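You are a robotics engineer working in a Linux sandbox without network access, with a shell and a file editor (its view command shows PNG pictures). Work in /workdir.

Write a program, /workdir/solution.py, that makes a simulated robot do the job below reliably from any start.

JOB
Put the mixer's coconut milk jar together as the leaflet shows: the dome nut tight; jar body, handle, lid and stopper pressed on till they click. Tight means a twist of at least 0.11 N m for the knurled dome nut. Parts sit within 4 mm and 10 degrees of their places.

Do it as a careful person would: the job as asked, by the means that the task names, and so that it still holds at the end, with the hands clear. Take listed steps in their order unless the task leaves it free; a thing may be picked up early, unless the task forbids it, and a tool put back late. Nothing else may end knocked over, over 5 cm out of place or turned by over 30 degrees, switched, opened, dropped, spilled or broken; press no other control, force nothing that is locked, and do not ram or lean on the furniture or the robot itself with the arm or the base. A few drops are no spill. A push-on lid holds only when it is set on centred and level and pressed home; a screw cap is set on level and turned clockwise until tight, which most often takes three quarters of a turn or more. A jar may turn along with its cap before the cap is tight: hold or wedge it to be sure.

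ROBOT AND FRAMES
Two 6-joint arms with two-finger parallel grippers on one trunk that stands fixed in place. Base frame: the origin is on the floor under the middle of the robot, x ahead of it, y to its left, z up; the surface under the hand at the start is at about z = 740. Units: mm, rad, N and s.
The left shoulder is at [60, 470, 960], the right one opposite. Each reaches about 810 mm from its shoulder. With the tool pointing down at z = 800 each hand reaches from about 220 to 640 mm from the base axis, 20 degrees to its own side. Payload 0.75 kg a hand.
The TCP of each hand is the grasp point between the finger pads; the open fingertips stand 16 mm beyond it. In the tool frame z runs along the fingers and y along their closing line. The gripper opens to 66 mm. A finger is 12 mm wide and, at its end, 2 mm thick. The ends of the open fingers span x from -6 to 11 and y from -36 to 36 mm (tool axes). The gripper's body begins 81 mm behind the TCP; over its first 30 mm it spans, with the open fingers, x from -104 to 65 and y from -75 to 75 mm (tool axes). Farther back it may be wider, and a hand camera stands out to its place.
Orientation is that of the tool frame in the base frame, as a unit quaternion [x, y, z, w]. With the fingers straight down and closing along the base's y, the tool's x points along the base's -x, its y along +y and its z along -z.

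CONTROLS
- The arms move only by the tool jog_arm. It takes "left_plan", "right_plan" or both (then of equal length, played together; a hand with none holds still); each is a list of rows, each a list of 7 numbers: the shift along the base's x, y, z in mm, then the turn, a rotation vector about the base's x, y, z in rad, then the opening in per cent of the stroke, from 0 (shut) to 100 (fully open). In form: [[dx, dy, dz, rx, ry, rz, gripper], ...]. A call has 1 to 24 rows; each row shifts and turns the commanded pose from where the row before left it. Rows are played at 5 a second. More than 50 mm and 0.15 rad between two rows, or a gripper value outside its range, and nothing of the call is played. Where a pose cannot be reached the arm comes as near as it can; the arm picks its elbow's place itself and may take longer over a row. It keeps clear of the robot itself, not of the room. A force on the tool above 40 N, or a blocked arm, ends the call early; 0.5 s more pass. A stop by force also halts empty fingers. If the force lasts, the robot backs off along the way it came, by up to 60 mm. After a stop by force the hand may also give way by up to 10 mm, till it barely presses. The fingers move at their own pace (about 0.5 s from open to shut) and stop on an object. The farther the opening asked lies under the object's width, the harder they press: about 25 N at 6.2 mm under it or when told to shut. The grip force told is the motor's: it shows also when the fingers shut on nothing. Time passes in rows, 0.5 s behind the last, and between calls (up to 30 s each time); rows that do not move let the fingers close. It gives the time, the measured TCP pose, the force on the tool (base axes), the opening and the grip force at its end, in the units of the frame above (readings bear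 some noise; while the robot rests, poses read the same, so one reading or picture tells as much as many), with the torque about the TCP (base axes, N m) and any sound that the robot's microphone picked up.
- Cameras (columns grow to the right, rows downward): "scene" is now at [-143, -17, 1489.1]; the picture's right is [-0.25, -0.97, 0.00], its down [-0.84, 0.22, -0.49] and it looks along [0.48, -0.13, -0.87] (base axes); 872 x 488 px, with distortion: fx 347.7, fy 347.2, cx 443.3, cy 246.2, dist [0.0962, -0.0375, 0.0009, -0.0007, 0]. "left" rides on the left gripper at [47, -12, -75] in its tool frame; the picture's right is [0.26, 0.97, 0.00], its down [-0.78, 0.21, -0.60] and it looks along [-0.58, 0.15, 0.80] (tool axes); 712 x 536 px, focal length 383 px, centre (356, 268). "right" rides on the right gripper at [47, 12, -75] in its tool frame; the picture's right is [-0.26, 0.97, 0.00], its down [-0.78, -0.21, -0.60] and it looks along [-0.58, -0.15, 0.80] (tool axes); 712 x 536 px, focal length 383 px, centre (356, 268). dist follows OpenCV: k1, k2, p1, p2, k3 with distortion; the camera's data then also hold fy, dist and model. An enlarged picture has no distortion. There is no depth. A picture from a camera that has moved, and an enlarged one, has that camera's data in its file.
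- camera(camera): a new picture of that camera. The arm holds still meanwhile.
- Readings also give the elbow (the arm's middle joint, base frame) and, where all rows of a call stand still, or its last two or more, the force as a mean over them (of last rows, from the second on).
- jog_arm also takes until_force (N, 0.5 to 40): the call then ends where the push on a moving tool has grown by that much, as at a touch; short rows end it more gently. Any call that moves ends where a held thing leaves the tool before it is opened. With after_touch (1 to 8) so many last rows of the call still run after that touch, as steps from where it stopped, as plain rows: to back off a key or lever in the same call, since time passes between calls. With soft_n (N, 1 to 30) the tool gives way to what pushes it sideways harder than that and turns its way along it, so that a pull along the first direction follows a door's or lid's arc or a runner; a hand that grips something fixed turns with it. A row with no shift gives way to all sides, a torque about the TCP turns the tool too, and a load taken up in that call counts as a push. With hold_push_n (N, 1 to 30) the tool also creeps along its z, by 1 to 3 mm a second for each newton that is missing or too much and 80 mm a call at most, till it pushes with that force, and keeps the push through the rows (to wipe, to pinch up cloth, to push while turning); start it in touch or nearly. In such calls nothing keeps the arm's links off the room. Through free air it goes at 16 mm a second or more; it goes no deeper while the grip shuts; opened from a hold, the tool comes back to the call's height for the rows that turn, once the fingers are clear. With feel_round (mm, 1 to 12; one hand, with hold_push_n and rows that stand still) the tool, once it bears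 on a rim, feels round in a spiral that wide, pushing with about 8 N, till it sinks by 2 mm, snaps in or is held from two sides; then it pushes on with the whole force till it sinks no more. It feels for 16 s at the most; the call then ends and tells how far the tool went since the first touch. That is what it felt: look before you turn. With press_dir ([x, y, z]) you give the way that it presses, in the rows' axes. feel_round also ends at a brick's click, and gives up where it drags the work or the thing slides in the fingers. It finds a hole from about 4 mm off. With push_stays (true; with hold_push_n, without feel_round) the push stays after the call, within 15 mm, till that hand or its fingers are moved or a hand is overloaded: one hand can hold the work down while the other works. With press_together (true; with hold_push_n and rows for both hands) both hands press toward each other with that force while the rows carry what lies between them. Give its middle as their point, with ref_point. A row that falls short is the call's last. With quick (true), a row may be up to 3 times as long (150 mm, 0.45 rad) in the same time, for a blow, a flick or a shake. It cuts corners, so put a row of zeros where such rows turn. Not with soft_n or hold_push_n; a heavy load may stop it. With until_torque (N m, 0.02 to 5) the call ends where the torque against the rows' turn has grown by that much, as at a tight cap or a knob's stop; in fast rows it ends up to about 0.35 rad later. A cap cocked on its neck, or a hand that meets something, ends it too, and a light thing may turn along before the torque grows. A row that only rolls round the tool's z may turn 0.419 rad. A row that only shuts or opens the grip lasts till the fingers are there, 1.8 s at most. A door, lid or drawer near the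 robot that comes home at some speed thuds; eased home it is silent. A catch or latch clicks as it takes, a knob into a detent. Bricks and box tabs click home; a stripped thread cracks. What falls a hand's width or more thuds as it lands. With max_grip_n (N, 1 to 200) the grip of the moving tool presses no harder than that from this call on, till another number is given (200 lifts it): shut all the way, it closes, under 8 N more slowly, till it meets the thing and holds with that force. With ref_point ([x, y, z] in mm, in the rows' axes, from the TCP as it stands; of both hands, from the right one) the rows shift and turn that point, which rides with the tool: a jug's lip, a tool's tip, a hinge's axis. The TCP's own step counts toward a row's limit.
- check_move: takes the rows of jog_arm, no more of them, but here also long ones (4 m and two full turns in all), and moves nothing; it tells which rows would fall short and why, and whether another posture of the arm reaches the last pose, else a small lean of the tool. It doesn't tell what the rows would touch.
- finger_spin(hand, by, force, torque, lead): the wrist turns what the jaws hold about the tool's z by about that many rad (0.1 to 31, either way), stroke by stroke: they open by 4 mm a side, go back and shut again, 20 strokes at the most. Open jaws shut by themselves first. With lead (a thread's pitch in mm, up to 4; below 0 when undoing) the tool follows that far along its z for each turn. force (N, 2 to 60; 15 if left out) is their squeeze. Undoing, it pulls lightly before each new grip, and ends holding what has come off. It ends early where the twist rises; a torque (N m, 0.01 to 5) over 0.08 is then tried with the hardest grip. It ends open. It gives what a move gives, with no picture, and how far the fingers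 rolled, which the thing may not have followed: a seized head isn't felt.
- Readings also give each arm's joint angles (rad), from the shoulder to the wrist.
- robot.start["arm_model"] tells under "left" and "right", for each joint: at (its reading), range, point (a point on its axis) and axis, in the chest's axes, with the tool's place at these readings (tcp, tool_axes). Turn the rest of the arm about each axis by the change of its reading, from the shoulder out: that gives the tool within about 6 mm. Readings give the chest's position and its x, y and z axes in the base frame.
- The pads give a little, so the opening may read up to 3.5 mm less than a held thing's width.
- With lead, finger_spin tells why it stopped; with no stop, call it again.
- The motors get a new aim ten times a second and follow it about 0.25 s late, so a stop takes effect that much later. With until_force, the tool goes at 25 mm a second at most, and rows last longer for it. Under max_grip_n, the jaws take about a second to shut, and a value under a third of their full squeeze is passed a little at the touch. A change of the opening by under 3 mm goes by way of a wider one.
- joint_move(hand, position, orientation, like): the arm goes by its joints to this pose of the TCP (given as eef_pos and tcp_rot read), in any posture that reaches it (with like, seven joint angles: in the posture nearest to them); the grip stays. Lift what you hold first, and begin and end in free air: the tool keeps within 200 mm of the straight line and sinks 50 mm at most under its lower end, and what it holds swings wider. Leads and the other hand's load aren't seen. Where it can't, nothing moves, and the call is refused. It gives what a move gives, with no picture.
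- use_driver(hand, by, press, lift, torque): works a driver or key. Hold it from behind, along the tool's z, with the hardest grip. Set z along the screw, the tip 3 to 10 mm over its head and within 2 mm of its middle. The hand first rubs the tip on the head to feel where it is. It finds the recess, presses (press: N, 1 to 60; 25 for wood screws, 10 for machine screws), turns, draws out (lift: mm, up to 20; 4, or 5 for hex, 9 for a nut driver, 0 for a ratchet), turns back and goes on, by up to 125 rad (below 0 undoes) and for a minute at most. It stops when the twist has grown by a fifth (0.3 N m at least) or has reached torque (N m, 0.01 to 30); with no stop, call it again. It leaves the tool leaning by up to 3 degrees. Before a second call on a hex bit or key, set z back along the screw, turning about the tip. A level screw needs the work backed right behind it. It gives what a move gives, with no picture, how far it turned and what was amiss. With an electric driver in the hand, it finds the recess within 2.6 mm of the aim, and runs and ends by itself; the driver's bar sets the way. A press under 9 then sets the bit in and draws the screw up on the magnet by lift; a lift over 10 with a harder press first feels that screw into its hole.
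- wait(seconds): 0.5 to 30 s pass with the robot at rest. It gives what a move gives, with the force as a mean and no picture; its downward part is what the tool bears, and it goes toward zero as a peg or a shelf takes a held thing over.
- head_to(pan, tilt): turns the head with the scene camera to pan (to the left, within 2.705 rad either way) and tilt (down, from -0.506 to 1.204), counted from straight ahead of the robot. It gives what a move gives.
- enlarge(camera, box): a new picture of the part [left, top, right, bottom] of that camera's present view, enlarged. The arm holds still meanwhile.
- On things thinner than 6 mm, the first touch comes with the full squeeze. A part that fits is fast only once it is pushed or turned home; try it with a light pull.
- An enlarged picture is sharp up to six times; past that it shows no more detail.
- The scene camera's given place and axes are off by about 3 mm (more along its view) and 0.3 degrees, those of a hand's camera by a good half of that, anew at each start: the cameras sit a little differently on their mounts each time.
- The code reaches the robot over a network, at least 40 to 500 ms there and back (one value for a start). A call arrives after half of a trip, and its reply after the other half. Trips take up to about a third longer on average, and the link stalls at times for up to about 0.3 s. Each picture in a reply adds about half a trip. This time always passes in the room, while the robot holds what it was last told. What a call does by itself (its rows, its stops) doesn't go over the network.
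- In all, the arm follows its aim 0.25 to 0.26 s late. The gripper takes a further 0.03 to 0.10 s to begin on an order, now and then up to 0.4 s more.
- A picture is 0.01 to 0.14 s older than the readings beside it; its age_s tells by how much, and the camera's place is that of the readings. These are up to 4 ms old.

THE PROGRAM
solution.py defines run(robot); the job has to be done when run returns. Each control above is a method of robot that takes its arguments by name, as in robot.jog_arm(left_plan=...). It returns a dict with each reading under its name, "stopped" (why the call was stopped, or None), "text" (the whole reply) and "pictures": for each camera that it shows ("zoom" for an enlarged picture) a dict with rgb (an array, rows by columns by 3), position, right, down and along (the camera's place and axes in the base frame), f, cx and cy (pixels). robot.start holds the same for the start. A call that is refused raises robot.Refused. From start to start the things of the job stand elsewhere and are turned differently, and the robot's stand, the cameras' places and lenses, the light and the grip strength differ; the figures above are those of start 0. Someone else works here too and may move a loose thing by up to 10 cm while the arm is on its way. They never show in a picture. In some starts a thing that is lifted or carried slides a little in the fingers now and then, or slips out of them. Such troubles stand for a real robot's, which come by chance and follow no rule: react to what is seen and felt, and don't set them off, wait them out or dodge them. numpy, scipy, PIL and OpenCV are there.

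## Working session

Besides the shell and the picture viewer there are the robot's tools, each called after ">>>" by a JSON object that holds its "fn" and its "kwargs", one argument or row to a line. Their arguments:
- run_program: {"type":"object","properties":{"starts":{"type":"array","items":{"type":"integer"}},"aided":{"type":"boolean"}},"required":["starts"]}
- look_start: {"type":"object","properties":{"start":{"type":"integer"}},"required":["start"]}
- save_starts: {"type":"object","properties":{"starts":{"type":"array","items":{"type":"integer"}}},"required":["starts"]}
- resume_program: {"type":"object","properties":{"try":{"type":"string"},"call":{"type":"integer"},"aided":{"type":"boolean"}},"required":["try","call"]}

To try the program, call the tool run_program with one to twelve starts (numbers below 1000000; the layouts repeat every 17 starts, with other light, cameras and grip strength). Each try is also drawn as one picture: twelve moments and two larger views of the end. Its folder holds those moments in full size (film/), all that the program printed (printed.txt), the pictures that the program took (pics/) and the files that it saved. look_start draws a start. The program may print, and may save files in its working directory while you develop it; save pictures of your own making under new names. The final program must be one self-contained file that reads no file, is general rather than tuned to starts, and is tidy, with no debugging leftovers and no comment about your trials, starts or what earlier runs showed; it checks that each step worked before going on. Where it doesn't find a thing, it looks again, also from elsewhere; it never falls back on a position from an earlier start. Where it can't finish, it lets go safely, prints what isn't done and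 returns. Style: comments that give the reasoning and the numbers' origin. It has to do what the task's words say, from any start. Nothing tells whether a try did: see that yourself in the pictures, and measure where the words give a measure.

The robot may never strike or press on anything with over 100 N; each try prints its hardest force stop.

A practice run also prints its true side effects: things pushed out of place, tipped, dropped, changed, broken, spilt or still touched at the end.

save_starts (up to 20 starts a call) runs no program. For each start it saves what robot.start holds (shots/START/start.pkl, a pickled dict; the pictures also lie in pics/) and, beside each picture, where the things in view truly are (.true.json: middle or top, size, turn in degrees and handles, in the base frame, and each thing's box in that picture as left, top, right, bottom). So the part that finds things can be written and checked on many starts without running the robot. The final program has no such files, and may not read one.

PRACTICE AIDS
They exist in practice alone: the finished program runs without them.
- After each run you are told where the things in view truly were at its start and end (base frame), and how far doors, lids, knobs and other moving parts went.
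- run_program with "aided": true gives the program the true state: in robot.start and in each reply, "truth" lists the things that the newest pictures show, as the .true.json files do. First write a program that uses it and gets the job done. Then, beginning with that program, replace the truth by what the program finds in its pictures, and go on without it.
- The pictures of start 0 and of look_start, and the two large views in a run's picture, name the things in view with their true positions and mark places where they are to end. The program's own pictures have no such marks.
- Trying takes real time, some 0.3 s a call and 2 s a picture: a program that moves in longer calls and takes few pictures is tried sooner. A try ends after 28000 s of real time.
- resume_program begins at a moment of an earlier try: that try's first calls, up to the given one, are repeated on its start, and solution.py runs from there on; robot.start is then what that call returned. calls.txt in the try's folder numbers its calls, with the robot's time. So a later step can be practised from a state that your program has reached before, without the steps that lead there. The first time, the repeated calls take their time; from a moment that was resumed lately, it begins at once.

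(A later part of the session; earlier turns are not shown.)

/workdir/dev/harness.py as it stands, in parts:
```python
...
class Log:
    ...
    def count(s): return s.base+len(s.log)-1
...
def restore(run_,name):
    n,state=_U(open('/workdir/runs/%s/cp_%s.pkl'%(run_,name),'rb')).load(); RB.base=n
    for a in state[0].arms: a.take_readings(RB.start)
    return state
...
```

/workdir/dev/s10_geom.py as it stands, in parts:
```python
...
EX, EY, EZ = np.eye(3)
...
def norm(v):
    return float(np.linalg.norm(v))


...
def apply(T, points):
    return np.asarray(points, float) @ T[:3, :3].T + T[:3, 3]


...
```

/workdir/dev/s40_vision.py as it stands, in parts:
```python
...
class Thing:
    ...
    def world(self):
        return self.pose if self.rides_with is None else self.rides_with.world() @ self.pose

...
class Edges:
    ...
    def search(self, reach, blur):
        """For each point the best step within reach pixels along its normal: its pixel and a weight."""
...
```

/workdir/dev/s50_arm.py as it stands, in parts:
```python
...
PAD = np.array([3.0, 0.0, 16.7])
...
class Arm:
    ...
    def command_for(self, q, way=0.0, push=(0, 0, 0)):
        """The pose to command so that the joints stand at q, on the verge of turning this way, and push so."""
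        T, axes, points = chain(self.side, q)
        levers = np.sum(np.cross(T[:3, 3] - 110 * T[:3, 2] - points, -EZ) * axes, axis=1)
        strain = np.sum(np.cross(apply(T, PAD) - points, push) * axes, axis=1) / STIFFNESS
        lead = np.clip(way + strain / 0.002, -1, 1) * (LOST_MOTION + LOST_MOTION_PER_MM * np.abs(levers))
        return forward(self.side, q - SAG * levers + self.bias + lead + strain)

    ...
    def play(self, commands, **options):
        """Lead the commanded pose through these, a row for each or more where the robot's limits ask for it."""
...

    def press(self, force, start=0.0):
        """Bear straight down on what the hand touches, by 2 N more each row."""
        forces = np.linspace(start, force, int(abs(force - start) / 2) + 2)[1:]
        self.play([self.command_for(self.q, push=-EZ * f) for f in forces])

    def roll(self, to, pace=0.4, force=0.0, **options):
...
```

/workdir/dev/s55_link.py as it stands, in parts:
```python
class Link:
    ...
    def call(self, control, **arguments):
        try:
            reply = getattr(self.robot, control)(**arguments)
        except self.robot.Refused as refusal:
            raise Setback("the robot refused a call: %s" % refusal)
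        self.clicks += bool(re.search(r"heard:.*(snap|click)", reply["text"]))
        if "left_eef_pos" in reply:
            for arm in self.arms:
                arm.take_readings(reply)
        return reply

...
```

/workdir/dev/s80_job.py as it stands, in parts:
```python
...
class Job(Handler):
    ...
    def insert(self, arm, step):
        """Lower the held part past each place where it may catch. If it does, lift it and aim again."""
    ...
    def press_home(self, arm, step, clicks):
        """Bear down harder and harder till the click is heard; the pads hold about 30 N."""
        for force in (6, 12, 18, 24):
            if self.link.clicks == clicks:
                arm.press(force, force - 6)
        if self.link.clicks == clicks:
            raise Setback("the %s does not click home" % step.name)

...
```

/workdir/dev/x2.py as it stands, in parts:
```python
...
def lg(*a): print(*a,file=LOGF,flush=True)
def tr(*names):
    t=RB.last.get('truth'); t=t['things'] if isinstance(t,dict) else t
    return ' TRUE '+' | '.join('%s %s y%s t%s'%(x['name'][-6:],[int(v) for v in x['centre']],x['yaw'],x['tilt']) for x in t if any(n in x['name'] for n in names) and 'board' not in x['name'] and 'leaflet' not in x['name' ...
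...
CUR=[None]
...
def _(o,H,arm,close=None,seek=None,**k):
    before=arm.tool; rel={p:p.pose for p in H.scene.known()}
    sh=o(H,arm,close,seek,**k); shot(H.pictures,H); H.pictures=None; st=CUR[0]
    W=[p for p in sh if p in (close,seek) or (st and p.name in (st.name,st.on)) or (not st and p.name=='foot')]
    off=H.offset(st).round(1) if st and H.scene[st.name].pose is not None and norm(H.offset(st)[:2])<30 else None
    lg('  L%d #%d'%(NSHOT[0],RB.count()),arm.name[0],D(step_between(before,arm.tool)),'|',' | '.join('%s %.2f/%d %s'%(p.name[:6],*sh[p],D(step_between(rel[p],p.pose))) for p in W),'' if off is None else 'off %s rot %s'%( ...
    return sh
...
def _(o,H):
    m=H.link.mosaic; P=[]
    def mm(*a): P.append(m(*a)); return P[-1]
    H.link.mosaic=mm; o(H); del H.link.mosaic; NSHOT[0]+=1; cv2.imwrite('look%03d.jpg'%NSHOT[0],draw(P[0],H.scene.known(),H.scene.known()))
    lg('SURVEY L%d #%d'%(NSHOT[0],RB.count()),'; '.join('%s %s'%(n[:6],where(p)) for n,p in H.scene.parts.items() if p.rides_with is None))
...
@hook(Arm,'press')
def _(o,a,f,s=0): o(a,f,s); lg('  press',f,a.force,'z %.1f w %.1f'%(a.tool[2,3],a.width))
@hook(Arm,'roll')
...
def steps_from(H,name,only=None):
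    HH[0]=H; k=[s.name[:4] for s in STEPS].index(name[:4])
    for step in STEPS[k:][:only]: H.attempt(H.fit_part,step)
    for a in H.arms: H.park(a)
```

```bash
cd /workdir/dev; cat s10_geom.py s30_kin.py s40_vision.py
```

```text
import re

import cv2
import numpy as np
from scipy.linalg import block_diag
from scipy.spatial import ConvexHull, cKDTree
from scipy.spatial.transform import Rotation

# ---------------------------------------------------------------------------
# Poses are 4 x 4 matrices; lengths are in mm, angles in rad.
# ---------------------------------------------------------------------------
DEG = np.pi / 180
EX, EY, EZ = np.eye(3)
TABLE_Z = 740.0


def unit(v):
    v = np.asarray(v, float)
    return v / np.maximum(np.linalg.norm(v, axis=-1, keepdims=True), 1e-12)


def norm(v):
    return float(np.linalg.norm(v))


def rot(rotvec):
    return cv2.Rodrigues(np.asarray(rotvec, float).reshape(3, 1))[0]


def turns(axis, angles):
    """Rotation matrices about one unit axis, by any number of angles."""
    K, angles = np.cross(np.eye(3), axis), np.asarray(angles)[..., None, None]
    return np.eye(3) + np.sin(angles) * K + (1 - np.cos(angles)) * K @ K


def rotvec(R):
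    return Rotation.from_matrix(R[:3, :3]).as_rotvec()


def pose(p=(0, 0, 0), R=None):
    T = np.eye(4)
    T[:3, 3] = p
    if R is not None:
        T[:3, :3] = R
    return T


def inv(T):
    return pose(-T[:3, :3].T @ T[:3, 3], T[:3, :3].T)


def apply(T, points):
    return np.asarray(points, float) @ T[:3, :3].T + T[:3, 3]


def moved(T, step):
    """T shifted by step[:3] and turned about its own origin by step[3:] (outer axes)."""
    return pose(T[:3, 3] + step[:3], rot(step[3:]) @ T[:3, :3])


def shifted(T, shift):
    return pose(T[:3, 3] + shift, T[:3, :3])


def backed(tool, distance):
    return shifted(tool, -distance * tool[:3, 2])


def step_between(A, B):
    """The step for which moved(A, step) is B."""
    return np.r_[B[:3, 3] - A[:3, 3], rotvec(B[:3, :3] @ A[:3, :3].T)]


def turn_between(a, b):
    """The shortest rotation that takes direction a to direction b."""
    a, b = unit(a), unit(b)
    axis = np.cross(a, b)
    if norm(axis) < 1e-9:
        axis = np.cross(a, EX if abs(a[0]) < 0.9 else EY)
    return rot(unit(axis) * angle_between(a, b))


def angle_between(a, b):
    return float(np.arccos(np.clip(unit(a) @ unit(b), -1, 1)))


def yaw_of(T):
    return float(np.arctan2(T[1, 0], T[0, 0]))


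def wrap(angle, period=2 * np.pi):
    return (angle + period / 2) % period - period / 2


def heading(angle):
    return np.array([np.cos(angle), np.sin(angle), 0.0])


def spread(mm, degrees):
    """A pose covariance from standard deviations; either may be one number or three."""
    return np.diag(np.r_[np.ones(3) * mm, np.ones(3) * degrees * DEG] ** 2)


def lever(offset):
    """Turns a step of one point of a body into the step of the point at offset from it."""
    A = np.eye(6)
    A[:3, 3:] = np.cross(np.eye(3), offset).T
    return A


# ---------------------------------------------------------------------------
# Arm kinematics. Link lengths are those that reproduce the TCP readings from
# the joint readings; the left arm mirrors the right one in joints 1, 4 and 6.
# ---------------------------------------------------------------------------
SIDE = {"right": 1, "left": -1}
UPPER_ARM, ELBOW_SET, FOREARM, HAND = 300.0, 59.55, 300.0, 199.8
JOINT_LOW = np.array([-3.054, -1.815, 0.035, -3.054, -1.832, -3.054])
JOINT_HIGH = np.array([3.054, 1.221, 3.106, 3.054, 2.199, 3.054])


def shoulder(side):
    return np.array([60.0, -470.0 * side, 960.0])


def chain(side, q):
    """The tool's pose, and each joint's axis and a point on it."""
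    R, p, axes, points = np.eye(3), shoulder(side), [], []
    links = ((0, 0, 0), (ELBOW_SET, 0, UPPER_ARM), (0, 0, FOREARM), (0, 0, 0), (0, 0, 0), (0, 0, HAND))
    for angle, axis, link in zip(q, (side * EZ, EY, EY, side * EZ, EY, side * EZ), links):
        axes.append(R @ axis)
        points.append(p)
        R = R @ rot(axis * angle)
        p = p + R @ link
    return pose(p, R), np.array(axes), np.array(points)


def forward(side, q):
    return chain(side, q)[0]


def jacobian(side, q, point=None):
    """Shift (of the TCP, or of a point that rides with it) and turn for each joint's turn."""
    T, axes, points = chain(side, q)
    return np.vstack([np.cross(axes, (T[:3, 3] if point is None else point) - points).T, axes.T])


def inverse(side, T):
    """Joint angles for one tool pose or many, elbow up and wrist bent down; nan beyond the arm's length."""
    x, y, z = np.moveaxis(T[..., :3, 3] - HAND * T[..., :3, 2] - shoulder(side), -1, 0)
    upper, set_angle = np.hypot(UPPER_ARM, ELBOW_SET), np.arctan2(ELBOW_SET, UPPER_ARM)
    with np.errstate(invalid="ignore"):
        bend = np.arccos((x * x + y * y + z * z - upper ** 2 - FOREARM ** 2) / (2 * upper * FOREARM))
    lean = np.arctan2(np.hypot(x, y), z) - np.arctan2(FOREARM * np.sin(bend), upper + FOREARM * np.cos(bend))
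    waist = np.arctan2(y, x)
    R = turns(EY, -lean - bend) @ turns(EZ, -waist) @ T[..., :3, :3]
    return np.stack([side * waist, lean - set_angle, bend + set_angle, side * np.arctan2(R[..., 1, 2], R[..., 0, 2]),
                     np.arccos(np.clip(R[..., 2, 2], -1, 1)), side * np.arctan2(R[..., 2, 1], -R[..., 2, 0])], axis=-1)


def awkwardness(q):
    """How ill a posture suits fine work; inf if it leaves no room to correct a few degrees in any joint."""
    with np.errstate(invalid="ignore"):
        possible = np.all((q > [-2.4, -1.2, 0.6, -1.9, 0.35, -2.85]) & (q < [2.4, 1.12, 2.7, 1.9, 2.08, 2.85]), axis=-1)
    stretch, straight_wrist = np.maximum(1.0 - q[..., 2], 0) / 0.3, np.maximum(0.8 - q[..., 4], 0) / 0.4
    return np.where(possible, stretch ** 2 + straight_wrist ** 2 + 0.02 * q[..., 5] ** 2, np.inf)


def raised(side, q, rise):
    """The posture with the hand so much higher, and drawn in towards the shoulder where the arm is too short."""
    T = shifted(forward(side, q), EZ * rise)
    wrist = T[:3, 3] - HAND * T[:3, 2] - shoulder(side)
    reach = np.sqrt(max(590.0 ** 2 - wrist[2] ** 2, 200.0 ** 2))
    high = inverse(side, shifted(T, -unit(wrist * [1, 1, 0]) * max(norm(wrist[:2]) - reach, 0)))
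    return q if rise <= 0 else np.clip(high, JOINT_LOW + 0.05, JOINT_HIGH - 0.05)


def facing(side, q, target):
    """The posture with the wrist where it is and the fingers pointing at a target, which the camera then sees."""
    T = forward(side, q)
    wrist = T[:3, 3] - HAND * T[:3, 2]
    R = turn_between(T[:3, 2] - 0.03 * T[:3, 0], target - wrist) @ T[:3, :3]
    aimed = inverse(side, pose(wrist + HAND * R[:, 2], R))
    aimed[5] = q[5] + wrap(aimed[5] - q[5])
    return np.clip(aimed, JOINT_LOW + 0.05, JOINT_HIGH - 0.05)
# ---------------------------------------------------------------------------
# Vision: the models' edges are projected into a picture, matched with the
# colour steps found there, and the poses are solved for by least squares.
# ---------------------------------------------------------------------------
# Pictures are held as (weighted log brightness, log red/green, log blue/green):
# a colour step then looks the same in any light, and shadows count for little.
BRIGHTNESS_WEIGHT = 0.4
# One row for each material: its colour less the table's, and how far that varies.
COLOURS, COLOUR_SPREADS = np.array([
    [[0, 0, 0], [0.45, 0.05, 0.05]], [[0, 0.385, -0.225], [0.45, 0.05, 0.06]],
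    [[-0.4, -0.12, 0.68], [0.6, 0.14, 0.25]], [[-0.5, 1.0, -0.11], [0.6, 0.25, 0.2]],
    [[0.35, 0.16, 0.12], [0.3, 0.06, 0.1]], [[-0.95, 0.22, 0.11], [0.3, 0.1, 0.1]],
    [[-0.6, 0.5, -0.7], [0.5, 0.12, 0.22]], [[-0.65, 0.52, -0.27], [0.35, 0.1, 0.12]],
    [[-0.2, 0.24, 0.0], [0.5, 0.14, 0.16]], [[-1.0, 0.18, 0.12], [0.4, 0.1, 0.1]],
]).swapaxes(0, 1) * [BRIGHTNESS_WEIGHT, 1, 1]


def colour_features(rgb):
    log = np.log(rgb.astype(np.float32) + 10)
    return np.dstack([BRIGHTNESS_WEIGHT * log.mean(axis=2), log[..., 0] - log[..., 1], log[..., 2] - log[..., 1]])


class Thing:
    """Something with a pose: in the base frame, or in the frame of the camera it rides with."""

    def __init__(self, name, solids, at=None, rides_with=None):
        self.name, self.solids, self.pose, self.rides_with = name, solids, at, rides_with

    def world(self):
        return self.pose if self.rides_with is None else self.rides_with.world() @ self.pose

    def carriers(self):
        """The thing itself, what it rides with, and so on."""
        return [self] + ([] if self.rides_with is None else self.rides_with.carriers())

    def ride_with(self, carrier):
        self.pose = self.world() if carrier is None else inv(carrier.world()) @ self.world()
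        self.rides_with = carrier


class Picture:
    """A pinhole picture; camera is the Thing whose pose is the viewpoint."""

    def __init__(self, data, camera):
        self.camera, self.rgb = camera, data["rgb"]
        self.f, self.centre = data["f"], np.array([data["cx"], data["cy"]]) - 0.5
        self.size = np.array(self.rgb.shape[1::-1])
        self.features = colour_features(self.rgb)
        self.blurred = {}

    def project(self, in_camera):
        return self.f * in_camera[..., :2] / in_camera[..., 2:] + self.centre

    def pixel_of(self, points):
        return self.project(apply(inv(self.camera.pose), points))

    def point_at(self, pixel, z):
        """Where the ray through a pixel meets the level z."""
        ray = self.camera.pose[:3, :3] @ np.r_[(np.asarray(pixel) - self.centre) / self.f, 1]
        return self.camera.pose[:3, 3] + ray * (z - self.camera.pose[2, 3]) / ray[2]

    def sample(self, pixels, blur):
        if blur not in self.blurred:
            self.blurred[blur] = cv2.GaussianBlur(self.features, (0, 0), blur)
        grid = pixels.astype(np.float32)
        return cv2.remap(self.blurred[blur], grid[..., 0], grid[..., 1], cv2.INTER_LINEAR,
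                         borderMode=cv2.BORDER_REPLICATE)


def camera_pose(data):
    U, _, Vt = np.linalg.svd(np.c_[data["right"], data["down"], data["along"]])
    return pose(data["position"], U @ Vt)


class Edges:
    """The edge points of some things that one picture should show, given all that may hide them."""

    def __init__(self, picture, things, scene, spacing=7.0):
        self.picture, self.things = picture, things
        to_camera = inv(picture.camera.pose)
        solids = [(thing, solid, T) for thing in dict.fromkeys(list(things) + list(scene))
                  for T in [to_camera @ thing.world()] for solid in thing.solids if self._in_view(solid, T)]
        parts = [(np.zeros((0, 3)),) * 4 + (np.zeros(0, int),) * 2]
        for index, (thing, solid, T) in enumerate(solids):
            if thing in things:
                step = spacing * max(norm(apply(T, solid.centre)), 60) / picture.f
                points, tangents, outward = solid.edges(inv(T)[:3, 3], step)
                outward = np.full_like(points, np.nan) if outward is None else outward @ T[:3, :3].T
                parts.append((points, apply(T, points), tangents @ T[:3, :3].T, outward,
                              np.full(len(points), index), np.full(len(points), things.index(thing))))
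        local, X, tangent, outward, index, owner = (np.concatenate(column) for column in zip(*parts))
        pixels = picture.project(X)
        keep = (X[:, 2] > 20) & np.all((pixels > 4) & (pixels < picture.size - 5), axis=1)
        local, X, tangent, outward, index, owner = (a[keep] for a in (local, X, tangent, outward, index, owner))
        across = unit(np.cross(tangent, X))
        visible, materials = self._sides(solids, X, across, outward, index)
        self.local, self.owner, self.materials = local[visible], owner[visible], materials[visible]
        self.normal = unit(picture.project(X + 0.01 * across) - picture.project(X))[visible]
        # Steel mirrors its surroundings, and a crease has one material on both
        # sides: there any step will do. Elsewhere it must be the right step.
        self.crease = self.materials[:, 0] == self.materials[:, 1]
        vivid = np.isin(self.materials, (BLUE, RED, FINGER)).any(axis=1)
        self.any_step = self.crease | ((self.materials == STEEL).any(axis=1) & ~vivid)
        self.expected = unit(COLOURS[self.materials[:, 1]] - COLOURS[self.materials[:, 0]])
        self.weight = np.where(self.crease, 0.25, np.where(self.any_step, 0.6, 1.0))

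    def _in_view(self, solid, T):
        c = apply(T, solid.centre)
        low, high = -self.picture.centre / self.picture.f, (self.picture.size - self.picture.centre) / self.picture.f
        return (np.all(c[:2] - low * c[2] > -solid.radius * np.hypot(1, low))
                and np.all(high * c[2] - c[:2] > -solid.radius * np.hypot(1, high)))

    @staticmethod
    def _sides(solids, X, across, outward, index):
        """Cast a ray just either side of each point: is it in sight, and between which materials?"""
        count, distance = len(X), np.tile(np.linalg.norm(X, axis=1), 2)
        offset = np.vstack([-across, across])
        rays = unit(np.vstack([X, X]) + 0.35 * offset)
        own, convex = np.tile(index, 2), np.tile(~np.isnan(outward[:, 0]), 2)
        inside = convex & (np.sum(offset * np.nan_to_num(np.vstack([outward, outward])), axis=1) <= 0)
        nearest, met = np.where(inside, distance, np.inf), np.where(inside, own, -1)
        for k, (_, solid, T) in enumerate(solids):
            c = apply(T, solid.centre)
            near = np.flatnonzero((c @ c - (rays @ c) ** 2 < solid.radius ** 2) & ~(convex & (own == k)))
            if len(near):
                t = solid.hit(inv(T)[:3, 3], rays[near] @ T[:3, :3])
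                closer = t < nearest[near]
                nearest[near[closer]], met[near[closer]] = t[closer], k
        ahead = (distance - nearest).reshape(2, count)
        mine = (met == own).reshape(2, count)
        visible = (np.all((ahead < 1.5) | (mine & (ahead < 12)), axis=0) & np.any(ahead < 1.5, axis=0)
                   & np.any(mine & (ahead > -12), axis=0))
        material = np.array([solid.material for _, solid, _ in solids] + [GREEN])
        return visible, material[met].reshape(2, count).T

    def in_camera(self):
        X = np.zeros_like(self.local)
        to_camera = inv(self.picture.camera.pose)
        for k, thing in enumerate(self.things):
            X[self.owner == k] = apply(to_camera @ thing.world(), self.local[self.owner == k])
        return X

    def strength(self, pixels, blur):
        """How well the colour step at pixels (one row for each edge point) fits that edge."""
        gap = 1.2 * blur * self.normal[:, None]
        step = self.picture.sample(pixels + gap, blur) - self.picture.sample(pixels - gap, blur)
        size = np.linalg.norm(step, axis=2)
        agreeing = np.maximum(np.einsum("nmk,nk->nm", step, self.expected), 0)
        return np.where(self.any_step[:, None], 0.7 * size, agreeing)

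    def search(self, reach, blur):
        """For each point the best step within reach pixels along its normal: its pixel and a weight."""
        pixels = self.picture.project(self.in_camera())
        stride = max(0.5, blur / 2)
        offsets = np.arange(-np.ceil(reach / stride) - 1, np.ceil(reach / stride) + 2) * stride
        strength = self.strength(pixels[:, None] + offsets[None, :, None] * self.normal[:, None], blur)
        middle = strength[:, 1:-1]
        peak = (middle >= strength[:, :-2]) & (middle > strength[:, 2:])
        merit = peak * np.sqrt(middle) * np.exp(-0.5 * (offsets[1:-1] / (0.8 * reach)) ** 2)
        rows, best = np.arange(len(pixels)), merit.argmax(axis=1) + 1
        a, b, c = (strength[rows, best + k] for k in (-1, 0, 1))
        offset = offsets[best] + stride * np.clip(0.5 * (a - c) / np.minimum(a - 2 * b + c, -1e-9), -1, 1)
        # Steps under 0.03 are grain; from 0.12 on they are plain edges.
        found = np.clip((b - 0.03) / 0.09, 0, 1) * (merit.max(axis=1) > 0)
        return pixels + offset[:, None] * self.normal, found


def fit(pictures, things, scene, priors, reaches=(12, 7, 4, 2.5)):
    """Adjust the poses named in priors till the things' edges match the pictures.

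    priors maps a Thing (a camera, too) to (its expected pose, the covariance of
    a step from there). reaches are the search widths in pixels, round by round.
    Returns the share of each thing's edge points that found their edge and
    their number, and the covariance left in each adjusted pose.
    """
    free = list(priors)
    slot = {thing: slice(6 * k, 6 * k + 6) for k, thing in enumerate(free)}
    stiffness = {thing: np.linalg.inv(priors[thing][1]) for thing in free}
    H = np.eye(6 * len(free))
    for number, reach in enumerate(reaches):
        if number == 0 or reaches[number - 1] > 5:
            edge_sets = [e for e in (Edges(p, things, scene) for p in pictures) if len(e.local)]
        matches = [e.search(reach, float(np.clip(np.round(reach / 5), 1, 4))) for e in edge_sets]
        for scale in (reach / 2, reach / 3, reach / 4):
            H, g = np.zeros_like(H), np.zeros(len(H))
            for thing in free:
                H[slot[thing], slot[thing]] = stiffness[thing]
                g[slot[thing]] = stiffness[thing] @ step_between(thing.pose, priors[thing][0])
            for edges, (target, found) in zip(edge_sets, matches):
                J, miss = _edge_equations(edges, target, slot, len(H))
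                # Neighbouring points err alike, so each counts as if 3 px uncertain.
                weight = edges.weight * found / (1 + (miss / scale) ** 2) ** 2 / max(3.0, reach / 2) ** 2
                H += J.T @ (J * weight[:, None])
                g += J.T @ (weight * miss)
            step = np.linalg.solve(H, g)
            for thing in free:
                thing.pose = moved(thing.pose, step[slot[thing]])
    covariance = np.linalg.inv(H)
    return agreement(edge_sets, things), {thing: covariance[slot[thing], slot[thing]] for thing in free}


def _edge_equations(edges, target, slot, size):
    """Each point's miss along its normal, and how the free poses' steps would move it."""
    picture, camera = edges.picture, edges.picture.camera
    X = edges.in_camera()
    miss = np.sum((target - picture.project(X)) * edges.normal, axis=1)
    slope = picture.f / X[:, 2:] * np.c_[edges.normal, -np.sum(edges.normal * X[:, :2], axis=1) / X[:, 2]]
    slope, X = slope @ camera.pose[:3, :3].T, apply(camera.pose, X)
    J = np.zeros((len(X), size))

    def add(rows, thing, sign):
        if thing in slot:
            axes = np.eye(3) if thing.rides_with is None else thing.rides_with.world()[:3, :3]
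            turning = np.cross(X[rows] - thing.world()[:3, 3], slope[rows])
            J[rows, slot[thing]] += sign * np.c_[slope[rows] @ axes, turning @ axes]

    for k, thing in enumerate(edges.things):
        rows = edges.owner == k
        for carrier in thing.carriers():
            add(rows, carrier, 1)
        add(rows, camera, -1)
    return J, miss


def agreement(edge_sets, things):
    """For each thing: the weighted share of its edge points that lie on a fitting edge, and their count."""
    good, total = np.zeros(len(things)), np.zeros(len(things))
    for edges in (e for e in edge_sets if len(e.local)):
        target, found = edges.search(3.0, 1.0)
        X = edges.in_camera()
        miss = np.linalg.norm(target - edges.picture.project(X), axis=1)
        good += np.bincount(edges.owner, edges.weight * found * (miss < 2.5), len(things))
        total += np.bincount(edges.owner, edges.weight, len(things))
    return {thing: (good[k] / max(total[k], 1e-9), total[k]) for k, thing in enumerate(things)}


def overall(shares):
    """One share for several things; very few edge points prove little."""
    good, count = np.sum([(share * count, count) for share, count in shares.values()], axis=0)
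    return good / (count + 3)


def best_shift(picture, things, scene, reach):
    """The shift in the picture, up to reach pixels, that lays the things' edges best on it, and its merit."""
    edges = Edges(picture, things, scene, spacing=10.0)
    if len(edges.local) < 8:
        return np.zeros(2), 0.0
    pixels, shift = picture.project(edges.in_camera()), np.zeros(2)
    stride = max(reach / 14, 2.0)
    for count, stride in ((int(reach / stride), stride), (3, stride / 3)):
        line = np.arange(-count, count + 1) * stride
        shifts = shift + np.stack(np.meshgrid(line, line), axis=-1).reshape(-1, 2)
        strength = edges.strength(pixels[:, None] + shifts, float(np.clip(np.round(stride * 0.7), 1, 6)))
        merit = edges.weight @ (strength / (strength + 0.12)) / edges.weight.sum()
        shift = shifts[merit.argmax()]
    return shift, float(merit.max())
```

```bash
cd /workdir; python -c "
import pickle
L=pickle.load(open('runs/039_start31/log.pkl','rb'))
for i in (193,196,198,199,200,201,202,203,204,260,261): 
    n,k,r=L[i]; print(i,n,{a:b for a,b in k.items() if 'plan' not in a},r.get('right_eef_pos'),r.get('right_contact_force'),r.get('right_grip_width'),[l for l in r['text'].split('\n') if 'hear' in l or 'sound' in l], r.get('heard'))
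print(L[261][2]['text'])
print([ (t['name'],t['centre']) for t in (L[200][2]['truth'] if isinstance(L[200][2]['truth'],list) else L[200][2]['truth']['things'])])
"; ls runs/039_start31 | head -20; cat runs/039_start31/printed.txt | tail
```

```text
193 camera {'camera': 'right'} None None None [] None
196 camera {'camera': 'right'} None None None [] None
198 jog_arm {} [360.8, -192.9, 878.9] [0.7, -0.3, 4.2] 3.6 [] None
199 jog_arm {} [360.8, -194.1, 878.2] [-0.8, -0.5, 9.2] 3.6 [] None
200 jog_arm {} [360.2, -195.6, 877.8] [-1.8, -0.1, 14.2] 3.6 [] None
201 jog_arm {} [359.6, -198.4, 874.9] [0.5, 0.9, 15.5] 4.2 [] None
202 jog_arm {} [359.1, -205.3, 869.2] [-0.4, -1.3, 18.9] 5.3 [] None
203 jog_arm {} [360.2, -204.7, 989.8] [0.4, 0.0, -5.5] 3.1 [] None
204 jog_arm {} [249.7, -518.7, 1061.6] [4.6, -0.9, 0.9] 3.1 [] None
260 jog_arm {} [354.4, -217.4, 866.3] [-0.4, -1.3, 19.1] 4.9 [] None
261 jog_arm {} [353.2, -219.7, 978.8] [-0.1, 1.2, -10.7] 3.2 ['heard: snap'] snap
clock: 377.1
left_eef_pos: [245.6, 459.8, 1059.5]
left_tcp_rot: [-0.004, 1.0, -0.002, -0.001]
left_contact_force: [0.7, 0.3, 0.0]
left_wrist_torque: [0.01, -0.01, -0.01]
left_grip_width: 65.9
left_gripper_force: 0.1
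left_joint angles: [0.052, -0.576, 0.0, 2.096, 0.003, 1.623, 0.061]
left_elbow: [-51.7, 475.6, 1243.7]
right_eef_pos: [353.2, -219.7, 978.8]
right_tcp_rot: [0.998, -0.05, 0.004, -0.036]
right_contact_force: [-0.1, 1.2, -10.7]
right_wrist_torque: [-0.18, 0.02, 0.09]
right_grip_width: 3.2
right_gripper_force: 19.8
right_joint angles: [0.682, 0.084, 0.0, 1.742, 0.049, 1.262, -2.374]
right_elbow: [123.1, -420.3, 1253.1]
right joints allow a turn about the tool's z of: [5.411, -0.698]
chest position: [0.0, -0.1, 959.9]
chest axes: [[1.0, 0.0, -0.0001], [0.0, 1.0, 0.0], [0.0001, 0.0, 1.0]]
head pan, tilt: [-0.131, 0.848]
heard: snap
[('jar foot', [376.0, -136.0, 779.0]), ('black seal bush', [288.0, -340.0, 763.0]), ('four-armed beater', [288.0, -470.0, 763.0]), ('brass spacer', [353.0, -340.0, 763.0]), ('two-armed beater', [368.0, -470.0, 763.0]), ('red gasket', [376.0, -136.0, 775.0]), ('filter sleeve', [376.0, -135.0, 819.0]), ('knurled dome nut', [502.0, -448.0, 762.0]), ('jar body', [365.0, -138.0, 833.0]), ('jar handle', [279.0, -187.0, 755.0]), ('milk jar lid', [324.0, 223.0, 766.0]), ('white stopper', [415.0, -435.0, 768.0]), ('beater parts board', [388.0, -415.0, 753.0]), ('jar parts board', [365.0, 84.0, 788.0]), ('jar leaflet', [715.0, -239.0, 873.0]), ('red tape gun', [522.0, 518.0, 769.0])]
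calls.txt
cp_body.pkl
cp_gask.pkl
cp_in_body.pkl
cp_in_gask.pkl
cp_in_slee.pkl
cp_slee.pkl
film
film.png
log.pkl
log.txt
look001.jpg
look002.jpg
look003.jpg
look004.jpg
look005.jpg
look006.jpg
look007.jpg
look008.jpg
look009.jpg
gask slee the body does not click home
the body does not click home
EXC TypeError("'NoneType' object is not subscriptable")
```

```bash
cd /workdir; grep -l "snap" runs/*/printed.txt runs/*/log.txt 2>/dev/null; cat > dev/lgv.py <<'E'
import pickle,sys,glob
def load(r): return pickle.load(open(glob.glob('/workdir/runs/%s*/log.pkl'%r)[0],'rb'))
def things(r):
    t=r.get('truth'); return (t['things'] if isinstance(t,dict) else t) or []
if __name__=='__main__':
    L=load(sys.argv[1]); a,b=int(sys.argv[2]),int(sys.argv[3]); names=sys.argv[5:]; s=sys.argv[4]
    for i in range(a,min(b+1,len(L))):
        n,k,r=L[i]
        print(i,n[:7],{a:b for a,b in k.items() if 'plan' not in a and a not in('camera','box')},r.get(s+'_eef_pos',''),r.get(s+'_contact_force',''),r.get(s+'_grip_width',''),r.get('heard') or '',' | '.join('%s %s y%s t%s'%(x['name'][-5:],x['centre'],x['yaw'],x['tilt']) for x in things(r) if any(m in x['name'] for m in names) and 'board' not in x['name']))
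E
python dev/lgv.py 039 190 204 right body foot;  python dev/lgv.py 039 253 262 right body foot
```

```text
runs/028_start25/printed.txt
runs/032_start31/printed.txt
runs/039_start31/log.txt
190 camera {}      foot [376.0, -136.0, 779.0] y1.0 t0 |  body [365.0, -136.0, 845.0] y179.0 t1
191 enlarge {}      foot [376.0, -136.0, 779.0] y1.0 t0 |  body [365.0, -136.0, 845.0] y179.0 t1
192 jog_arm {} [360.5, -192.9, 880.0] [0.9, 1.3, 1.7] 3.6   foot [376.0, -136.0, 779.0] y1.0 t0 |  body [365.0, -137.0, 833.0] y179.0 t2
193 camera {}      foot [376.0, -136.0, 779.0] y1.0 t0 |  body [365.0, -137.0, 833.0] y179.0 t2
194 enlarge {}      foot [376.0, -136.0, 779.0] y1.0 t0 |  body [365.0, -137.0, 833.0] y179.0 t2
195 camera {}      foot [376.0, -136.0, 779.0] y1.0 t0 |  body [365.0, -137.0, 832.0] y179.0 t2
196 camera {}      foot [376.0, -136.0, 779.0] y1.0 t0 |  body [365.0, -137.0, 832.0] y179.0 t2
197 enlarge {}      foot [376.0, -136.0, 779.0] y1.0 t0 |  body [365.0, -137.0, 832.0] y179.0 t2
198 jog_arm {} [360.8, -192.9, 878.9] [0.7, -0.3, 4.2] 3.6   foot [376.0, -136.0, 779.0] y1.0 t0 |  body [366.0, -137.0, 832.0] y179.0 t2
199 jog_arm {} [360.8, -194.1, 878.2] [-0.8, -0.5, 9.2] 3.6   foot [376.0, -136.0, 779.0] y1.0 t0 |  body [365.0, -137.0, 832.0] y179.0 t2
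200 jog_arm {} [360.2, -195.6, 877.8] [-1.8, -0.1, 14.2] 3.6   foot [376.0, -136.0, 779.0] y1.0 t0 |  body [365.0, -138.0, 833.0] y179.0 t3
201 jog_arm {} [359.6, -198.4, 874.9] [0.5, 0.9, 15.5] 4.2   foot [376.0, -136.0, 779.0] y1.0 t0 |  body [364.0, -141.0, 834.0] y179.0 t5
202 jog_arm {} [359.1, -205.3, 869.2] [-0.4, -1.3, 18.9] 5.3   foot [376.0, -136.0, 779.0] y1.0 t0 |  body [363.0, -146.0, 837.0] y179.0 t11
203 jog_arm {} [360.2, -204.7, 989.8] [0.4, 0.0, -5.5] 3.1   foot [371.0, -152.0, 779.0] y0.0 t0 |  body [362.0, -151.0, 946.0] y180.0 t1
204 jog_arm {} [249.7, -518.7, 1061.6] [4.6, -0.9, 0.9] 3.1   foot [371.0, -152.0, 779.0] y0.0 t0 |  body [257.0, -564.0, 1010.0] y8.0 t10
253 jog_arm {} [357.0, -207.4, 874.0] [-0.9, 0.1, 3.4] 3.1   foot [371.0, -152.0, 779.0] y0.0 t0 |  body [361.0, -152.0, 834.0] y179.0 t2
254 camera {}      foot [371.0, -152.0, 779.0] y0.0 t0 |  body [361.0, -152.0, 834.0] y179.0 t2
255 enlarge {}      foot [371.0, -152.0, 779.0] y0.0 t0 |  body [361.0, -152.0, 834.0] y179.0 t2
256 jog_arm {} [356.9, -207.2, 871.9] [4.8, 1.9, 2.7] 3.2   foot [372.0, -151.0, 779.0] y0.0 t0 |  body [360.0, -152.0, 832.0] y179.0 t2
257 jog_arm {} [356.5, -208.1, 871.7] [1.0, 1.0, 8.8] 3.4   foot [372.0, -151.0, 779.0] y0.0 t0 |  body [361.0, -153.0, 832.0] y179.0 t2
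258 jog_arm {} [356.6, -209.5, 871.7] [0.4, 0.2, 13.2] 3.4   foot [372.0, -151.0, 779.0] y0.0 t0 |  body [360.0, -154.0, 832.0] y179.0 t3
259 jog_arm {} [355.7, -212.1, 870.1] [1.1, 1.3, 16.6] 3.7   foot [371.0, -151.0, 779.0] y0.0 t0 |  body [359.0, -156.0, 834.0] y179.0 t5
260 jog_arm {} [354.4, -217.4, 866.3] [-0.4, -1.3, 19.1] 4.9   foot [371.0, -151.0, 779.0] y0.0 t0 |  body [358.0, -160.0, 836.0] y180.0 t9
261 jog_arm {} [353.2, -219.7, 978.8] [-0.1, 1.2, -10.7] 3.2 snap  foot [363.0, -168.0, 886.0] y2.0 t2 |  body [353.0, -166.0, 938.0] y-179.0 t2
262 jog_arm {} [249.4, -518.9, 1059.2] [4.1, -1.3, -1.3] 3.2   foot [249.0, -556.0, 959.0] y-172.0 t10 |  body [257.0, -564.0, 1011.0] y8.0 t10
```

```bash
cd /workdir; grep -B12 -A6 snap runs/028_start25/printed.txt | cut -c1-250; echo; grep -B12 -A6 snap runs/032_start31/printed.txt | cut -c1-250; python - <<'E'
import sys; sys.path.insert(0,'dev')
from lgv import *
for r in ('028','032'):
    L=load(r)
    for i,(n,k,x) in enumerate(L):
        if x.get('heard'): print(r,i,x['heard'])
E
```

```text
h138 #109 tool [277.9 -11.5 982.4] F [ 1.4 -0.9  0.7] w 4.1 
 look 15 #110 tool 0.1mm 0.0d | foot 0.90/49 0.1mm 0.2d | body 0.52/72 0.4mm 0.7d
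  rel body [  0.6  -0.7 137.8] tilt [-0.1 -0.6] yaw -0.9
  TRUE jar foot [308.0, -58.0, 779.0] y178.0 t0 | jar body [308.0, -68.0, 930.0] y-98.0 t1
h54 #111 tool [276.7 -11.2 898.8] F [ 0.7 -0.7  1.6] w 4.1 
 look 16 #112 tool 0.4mm 0.1d | foot 0.71/84 0.9mm 0.1d | body 0.33/62 0.3mm 0.6d
  rel body [ 0.2  0.5 53.3] tilt [ 0.2 -0.7] yaw -0.4
  TRUE jar foot [308.0, -58.0, 779.0] y178.0 t0 | jar body [307.0, -68.0, 846.0] y-97.0 t1
h38 #114 tool [275.7 -14.  883.4] F [ 0.7 -0.4  2.4] w 4.1 
 look 17 #115 tool 0.4mm 0.0d | foot 0.90/80 0.4mm 0.1d | body 0.34/63 0.2mm 0.2d
  rel body [-1.4 -0.5 40.1] tilt [ 0.1 -0.2] yaw -0.4
  TRUE jar foot [308.0, -58.0, 779.0] y178.0 t0 | jar body [307.0, -69.0, 832.0] y-97.0 t1
press4 #116 tool [274.5 -13.2 882.1] F [-0.2  3.9  3.9] w 4.1 ['heard: snap']
press8 #117 tool [274.5 -13.3 882. ] F [ 3.2 -4.1 12.6] w 4.1 
press12 #118 tool [274.2 -12.9 882. ] F [ 0.7 -1.7 13.2] w 4.1 
press16 #119 tool [273.8 -12.4 881.7] F [ 0.9  0.5 17.2] w 4.1 
press20 #120 tool [273.5 -12.  881.6] F [ 2.8 -2.  21.2] w 4.2 
press24 #121 tool [273.3 -11.7 881.8] F [ 4.5 -6.6 25.7] w 4.2 
press28 #122 tool [272.4 -10.6 881.5] F [ 2.9 -3.6 28.6] w 4.2 

 look 29 #113 tool 0.4mm 0.2d | foot 0.73/84 0.9mm 0.2d | body 0.72/54 0.1mm 0.7d
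  rel body [  0.5   0.7 137.5] tilt [ 0.  -0.1] yaw 0.4
  TRUE jar foot [368.0, -133.0, 779.0] y1.0 t0 | jar body [369.0, -123.0, 930.0] y87.0 t1
h54 #115 tool [ 316.9 -126.6  896.2] F [0.  1.  1.4] w 4.5 
 look 30 #116 tool 0.3mm 0.1d | foot 0.84/77 0.6mm 0.0d | body 0.68/54 1.9mm 1.0d
  rel body [ 0.9  0.1 52.7] tilt [-0.1 -0.6] yaw 0.1
  TRUE jar foot [368.0, -133.0, 779.0] y1.0 t0 | jar body [370.0, -122.0, 846.0] y86.0 t0
h38 #121 tool [ 317.1 -125.7  880.7] F [0.4 0.4 3.9] w 4.5 
 look 31 #122 tool 0.2mm 0.1d | foot 0.94/81 0.6mm 0.3d | body 0.58/52 0.6mm 0.6d
  rel body [-0.3  0.1 39.4] tilt [-0.1  0.1] yaw -0.7
  TRUE jar foot [368.0, -133.0, 779.0] y1.0 t0 | jar body [369.0, -123.0, 832.0] y86.0 t0
press3 #123 tool [ 315.9 -125.1  880.1] F [0.9 2.1 4.9] w 4.0 
press6 #124 tool [ 316.1 -125.   879.5] F [ 2.4  0.6 12.2] w 4.0 ['heard: snap']
 look 32 #130 tool 0.8mm 0.2d | foot 0.71/203 0.7mm 0.4d | body 0.79/226 0.6mm 0.9d
  rel body [-0.  -0.6 37.9] tilt [0.1 0.9] yaw 0.2
  TRUE jar foot [368.0, -133.0, 779.0] y1.0 t0 | jar body [369.0, -123.0, 831.0] y86.0 t0
[cp body call 130]
plan 1.3s cost 10.7 [('right', 46, 10, [372.0, -69.0], [-0.0, -0.0, 1.0])]
MOVE handle right final True lean 46 10 q [ 0.39  0.62  1.99  0.89  1.07 -2.59] [ 0.98  0.77  0.98 -0.11  1.52 -0.6 ] lift 26 drop 50 goal [372. -69. 792.]
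028 53 snap
032 124 snap
```

```bash
cd /workdir/dev; python - <<'E'
import re
def sub(f,a,b,n=1):
    s=open(f).read(); assert s.count(a)>=1,(f,a); open(f,'w').write(s.replace(a,b) if n==0 else s.replace(a,b,n))
sub('s55_link.py','''self.clicks += bool(re.search(r"heard:.*(snap|click)", reply["text"]))''','''self.clicks += any(sound in str(reply.get("heard")) for sound in ("snap", "click"))''')
sub('s10_geom.py','import re\n\n','')
sub('s50_arm.py','''    def press(self, force, start=0.0):
        """Bear straight down on what the hand touches, by 2 N more each row."""
        forces = np.linspace(start, force, int(abs(force - start) / 2) + 2)[1:]
        self.play([self.command_for(self.q, push=-EZ * f) for f in forces])
''','''    def press(self, way, start, force):
        """Bear on what the hand touches, from one force to another by 2 N a row."""
        forces = np.linspace(start, force, int(abs(force - start) / 2) + 2)[1:]
        self.play([self.command_for(self.q, push=way * f) for f in forces])
''')
sub('s80_job.py','''        for force in (6, 12, 18, 24):
            if self.link.clicks == clicks:
                arm.press(force, force - 6)
        if self.link.clicks == clicks:
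''','''        # The body's rim and the handle lie outside the base they stand on, and a push
        # straight down would tip them. It leans towards the jar's axis, by up to 1 in 3.
        inward = (self.foot.world()[:3, 3] - apply(arm.tool, PAD)) * [1, 1, 0]
        way = inward / max(3 * norm(inward), 150) - EZ
        for start, force in ((0, 5), (5, 10), (10, 15), (15, 20), (20, 25), (25, 0)):
            if self.link.clicks == clicks:
                arm.press(way, start, force)
        if self.link.clicks == clicks:
''')
sub('x2.py','''def _(o,a,f,s=0): o(a,f,s); lg('  press',f,a.force,'z %.1f w %.1f'%(a.tool[2,3],a.width))''','''def _(o,a,w,s,f): o(a,w,s,f); lg('  press',f,a.force,a.tool[:3,3].round(1),'w %.1f'%a.width,tr(CUR[0].name,CUR[0].on))''')
E
cat > sub.py <<'E'
def sub(f,a,b):
    s=open(f).read(); assert s.count(a)==1,(f,a,s.count(a)); open(f,'w').write(s.replace(a,b))
E
cat > e23.py <<'E'
def main(rb):
    link,H=restore('039_start31','body'); steps_from(H,'body')
E
./mk.sh x2.py e23.py; cat mk.sh
```

```text
#!/bin/bash
cd /workdir/dev; cat s[0-9][0-9]_*.py harness.py "$@" > ../solution.py; python3 -m py_compile ../solution.py
```

>>> {"fn": "resume_program", "kwargs": {
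  "try": "039_start31",
  "call": 152,
  "aided": true
}}

```text
start 31: the program ran to its end; ended at 683 s after 306 calls; force stops 0; side effects: none; picture: runs/040_start31/film.png
truly, at the start (base frame, mm): jar foot middle [465.0, -181.0, 779.0], turned -10.0 degrees; black seal bush middle [288.0, -340.0, 763.0], turned -90.0 degrees; four-armed beater middle [288.0, -470.0, 763.0], turned -90.0 degrees; brass spacer middle [353.0, -340.0, 763.0], turned -90.0 degrees; two-armed beater middle [368.0, -470.0, 763.0], turned -90.0 degrees; red gasket middle [489.0, -542.0, 754.0], turned -39.0 degrees; filter sleeve middle [474.0, 260.0, 789.0], turned -120.0 degrees; knurled dome nut middle [502.0, -448.0, 762.0], turned 6.0 degrees; jar body middle [492.0, 14.0, 804.0], turned 162.0 degrees; jar handle middle [279.0, -187.0, 755.0], turned 131.0 degrees; milk jar lid middle [324.0, 223.0, 766.0], turned -167.0 degrees; white stopper middle [415.0, -435.0, 768.0], turned -95.0 degrees; jar parts board middle [365.0, 84.0, 788.0], turned -89.0 degrees; beater parts board middle [388.0, -415.0, 753.0], turned -90.0 degrees; jar leaflet middle [715.0, -239.0, 873.0], turned -85.0 degrees
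truly, at the end (base frame, mm): jar foot middle [397.0, -112.0, 779.0], turned 3.0 degrees; black seal bush middle [288.0, -340.0, 763.0], turned -90.0 degrees; four-armed beater middle [288.0, -470.0, 763.0], turned -90.0 degrees; brass spacer middle [353.0, -340.0, 763.0], turned -90.0 degrees; two-armed beater middle [368.0, -470.0, 763.0], turned -90.0 degrees; red gasket middle [396.0, -113.0, 774.0], turned 148.0 degrees; filter sleeve middle [397.0, -111.0, 819.0], turned 136.0 degrees; knurled dome nut middle [502.0, -448.0, 762.0], turned 6.0 degrees; jar body middle [387.0, -112.0, 831.0], turned -179.0 degrees; jar handle middle [307.0, -114.0, 835.0], turned -178.0 degrees; milk jar lid middle [324.0, 223.0, 766.0], turned -167.0 degrees; white stopper middle [415.0, -435.0, 768.0], turned -95.0 degrees; beater parts board middle [388.0, -415.0, 753.0], turned -90.0 degrees; jar leaflet middle [715.0, -239.0, 873.0], turned -85.0 degrees; jar parts board middle [365.0, 84.0, 788.0], turned -89.0 degrees; red tape gun middle [522.0, 518.0, 769.0], turned 0.0 degrees
truly, parts that move: brown carton right bottom flap turns from 90 (shut) to 0 (open) degrees: -0 at the start, -0 to -0 on the way, -0 at the end; brown carton back bottom flap turns from 90 (shut) to 0 (open) degrees: 0 at the start, 0 to 0 on the way, 0 at the end; brown carton right wall turns from 90 (shut) to 0 (open) degrees: 2 at the start, 2 to 2 on the way, 2 at the end
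the foot is not where it was
body the handle is not in its seat
solution.py:733: RuntimeWarning: invalid value encountered in cast
  pixels = np.round((self.picture.pixel_of(points) + 0.5) / self.shrink - 0.5).astype(np.int32)
the fingers missed the handle
the handle is not where it was
no hand has a way to bring the handle to its place
no hand has a way to bring the handle to its place
no hand has a way to bring the handle to its place
EXC Setback('no hand has a way to bring the handle to its place')
```

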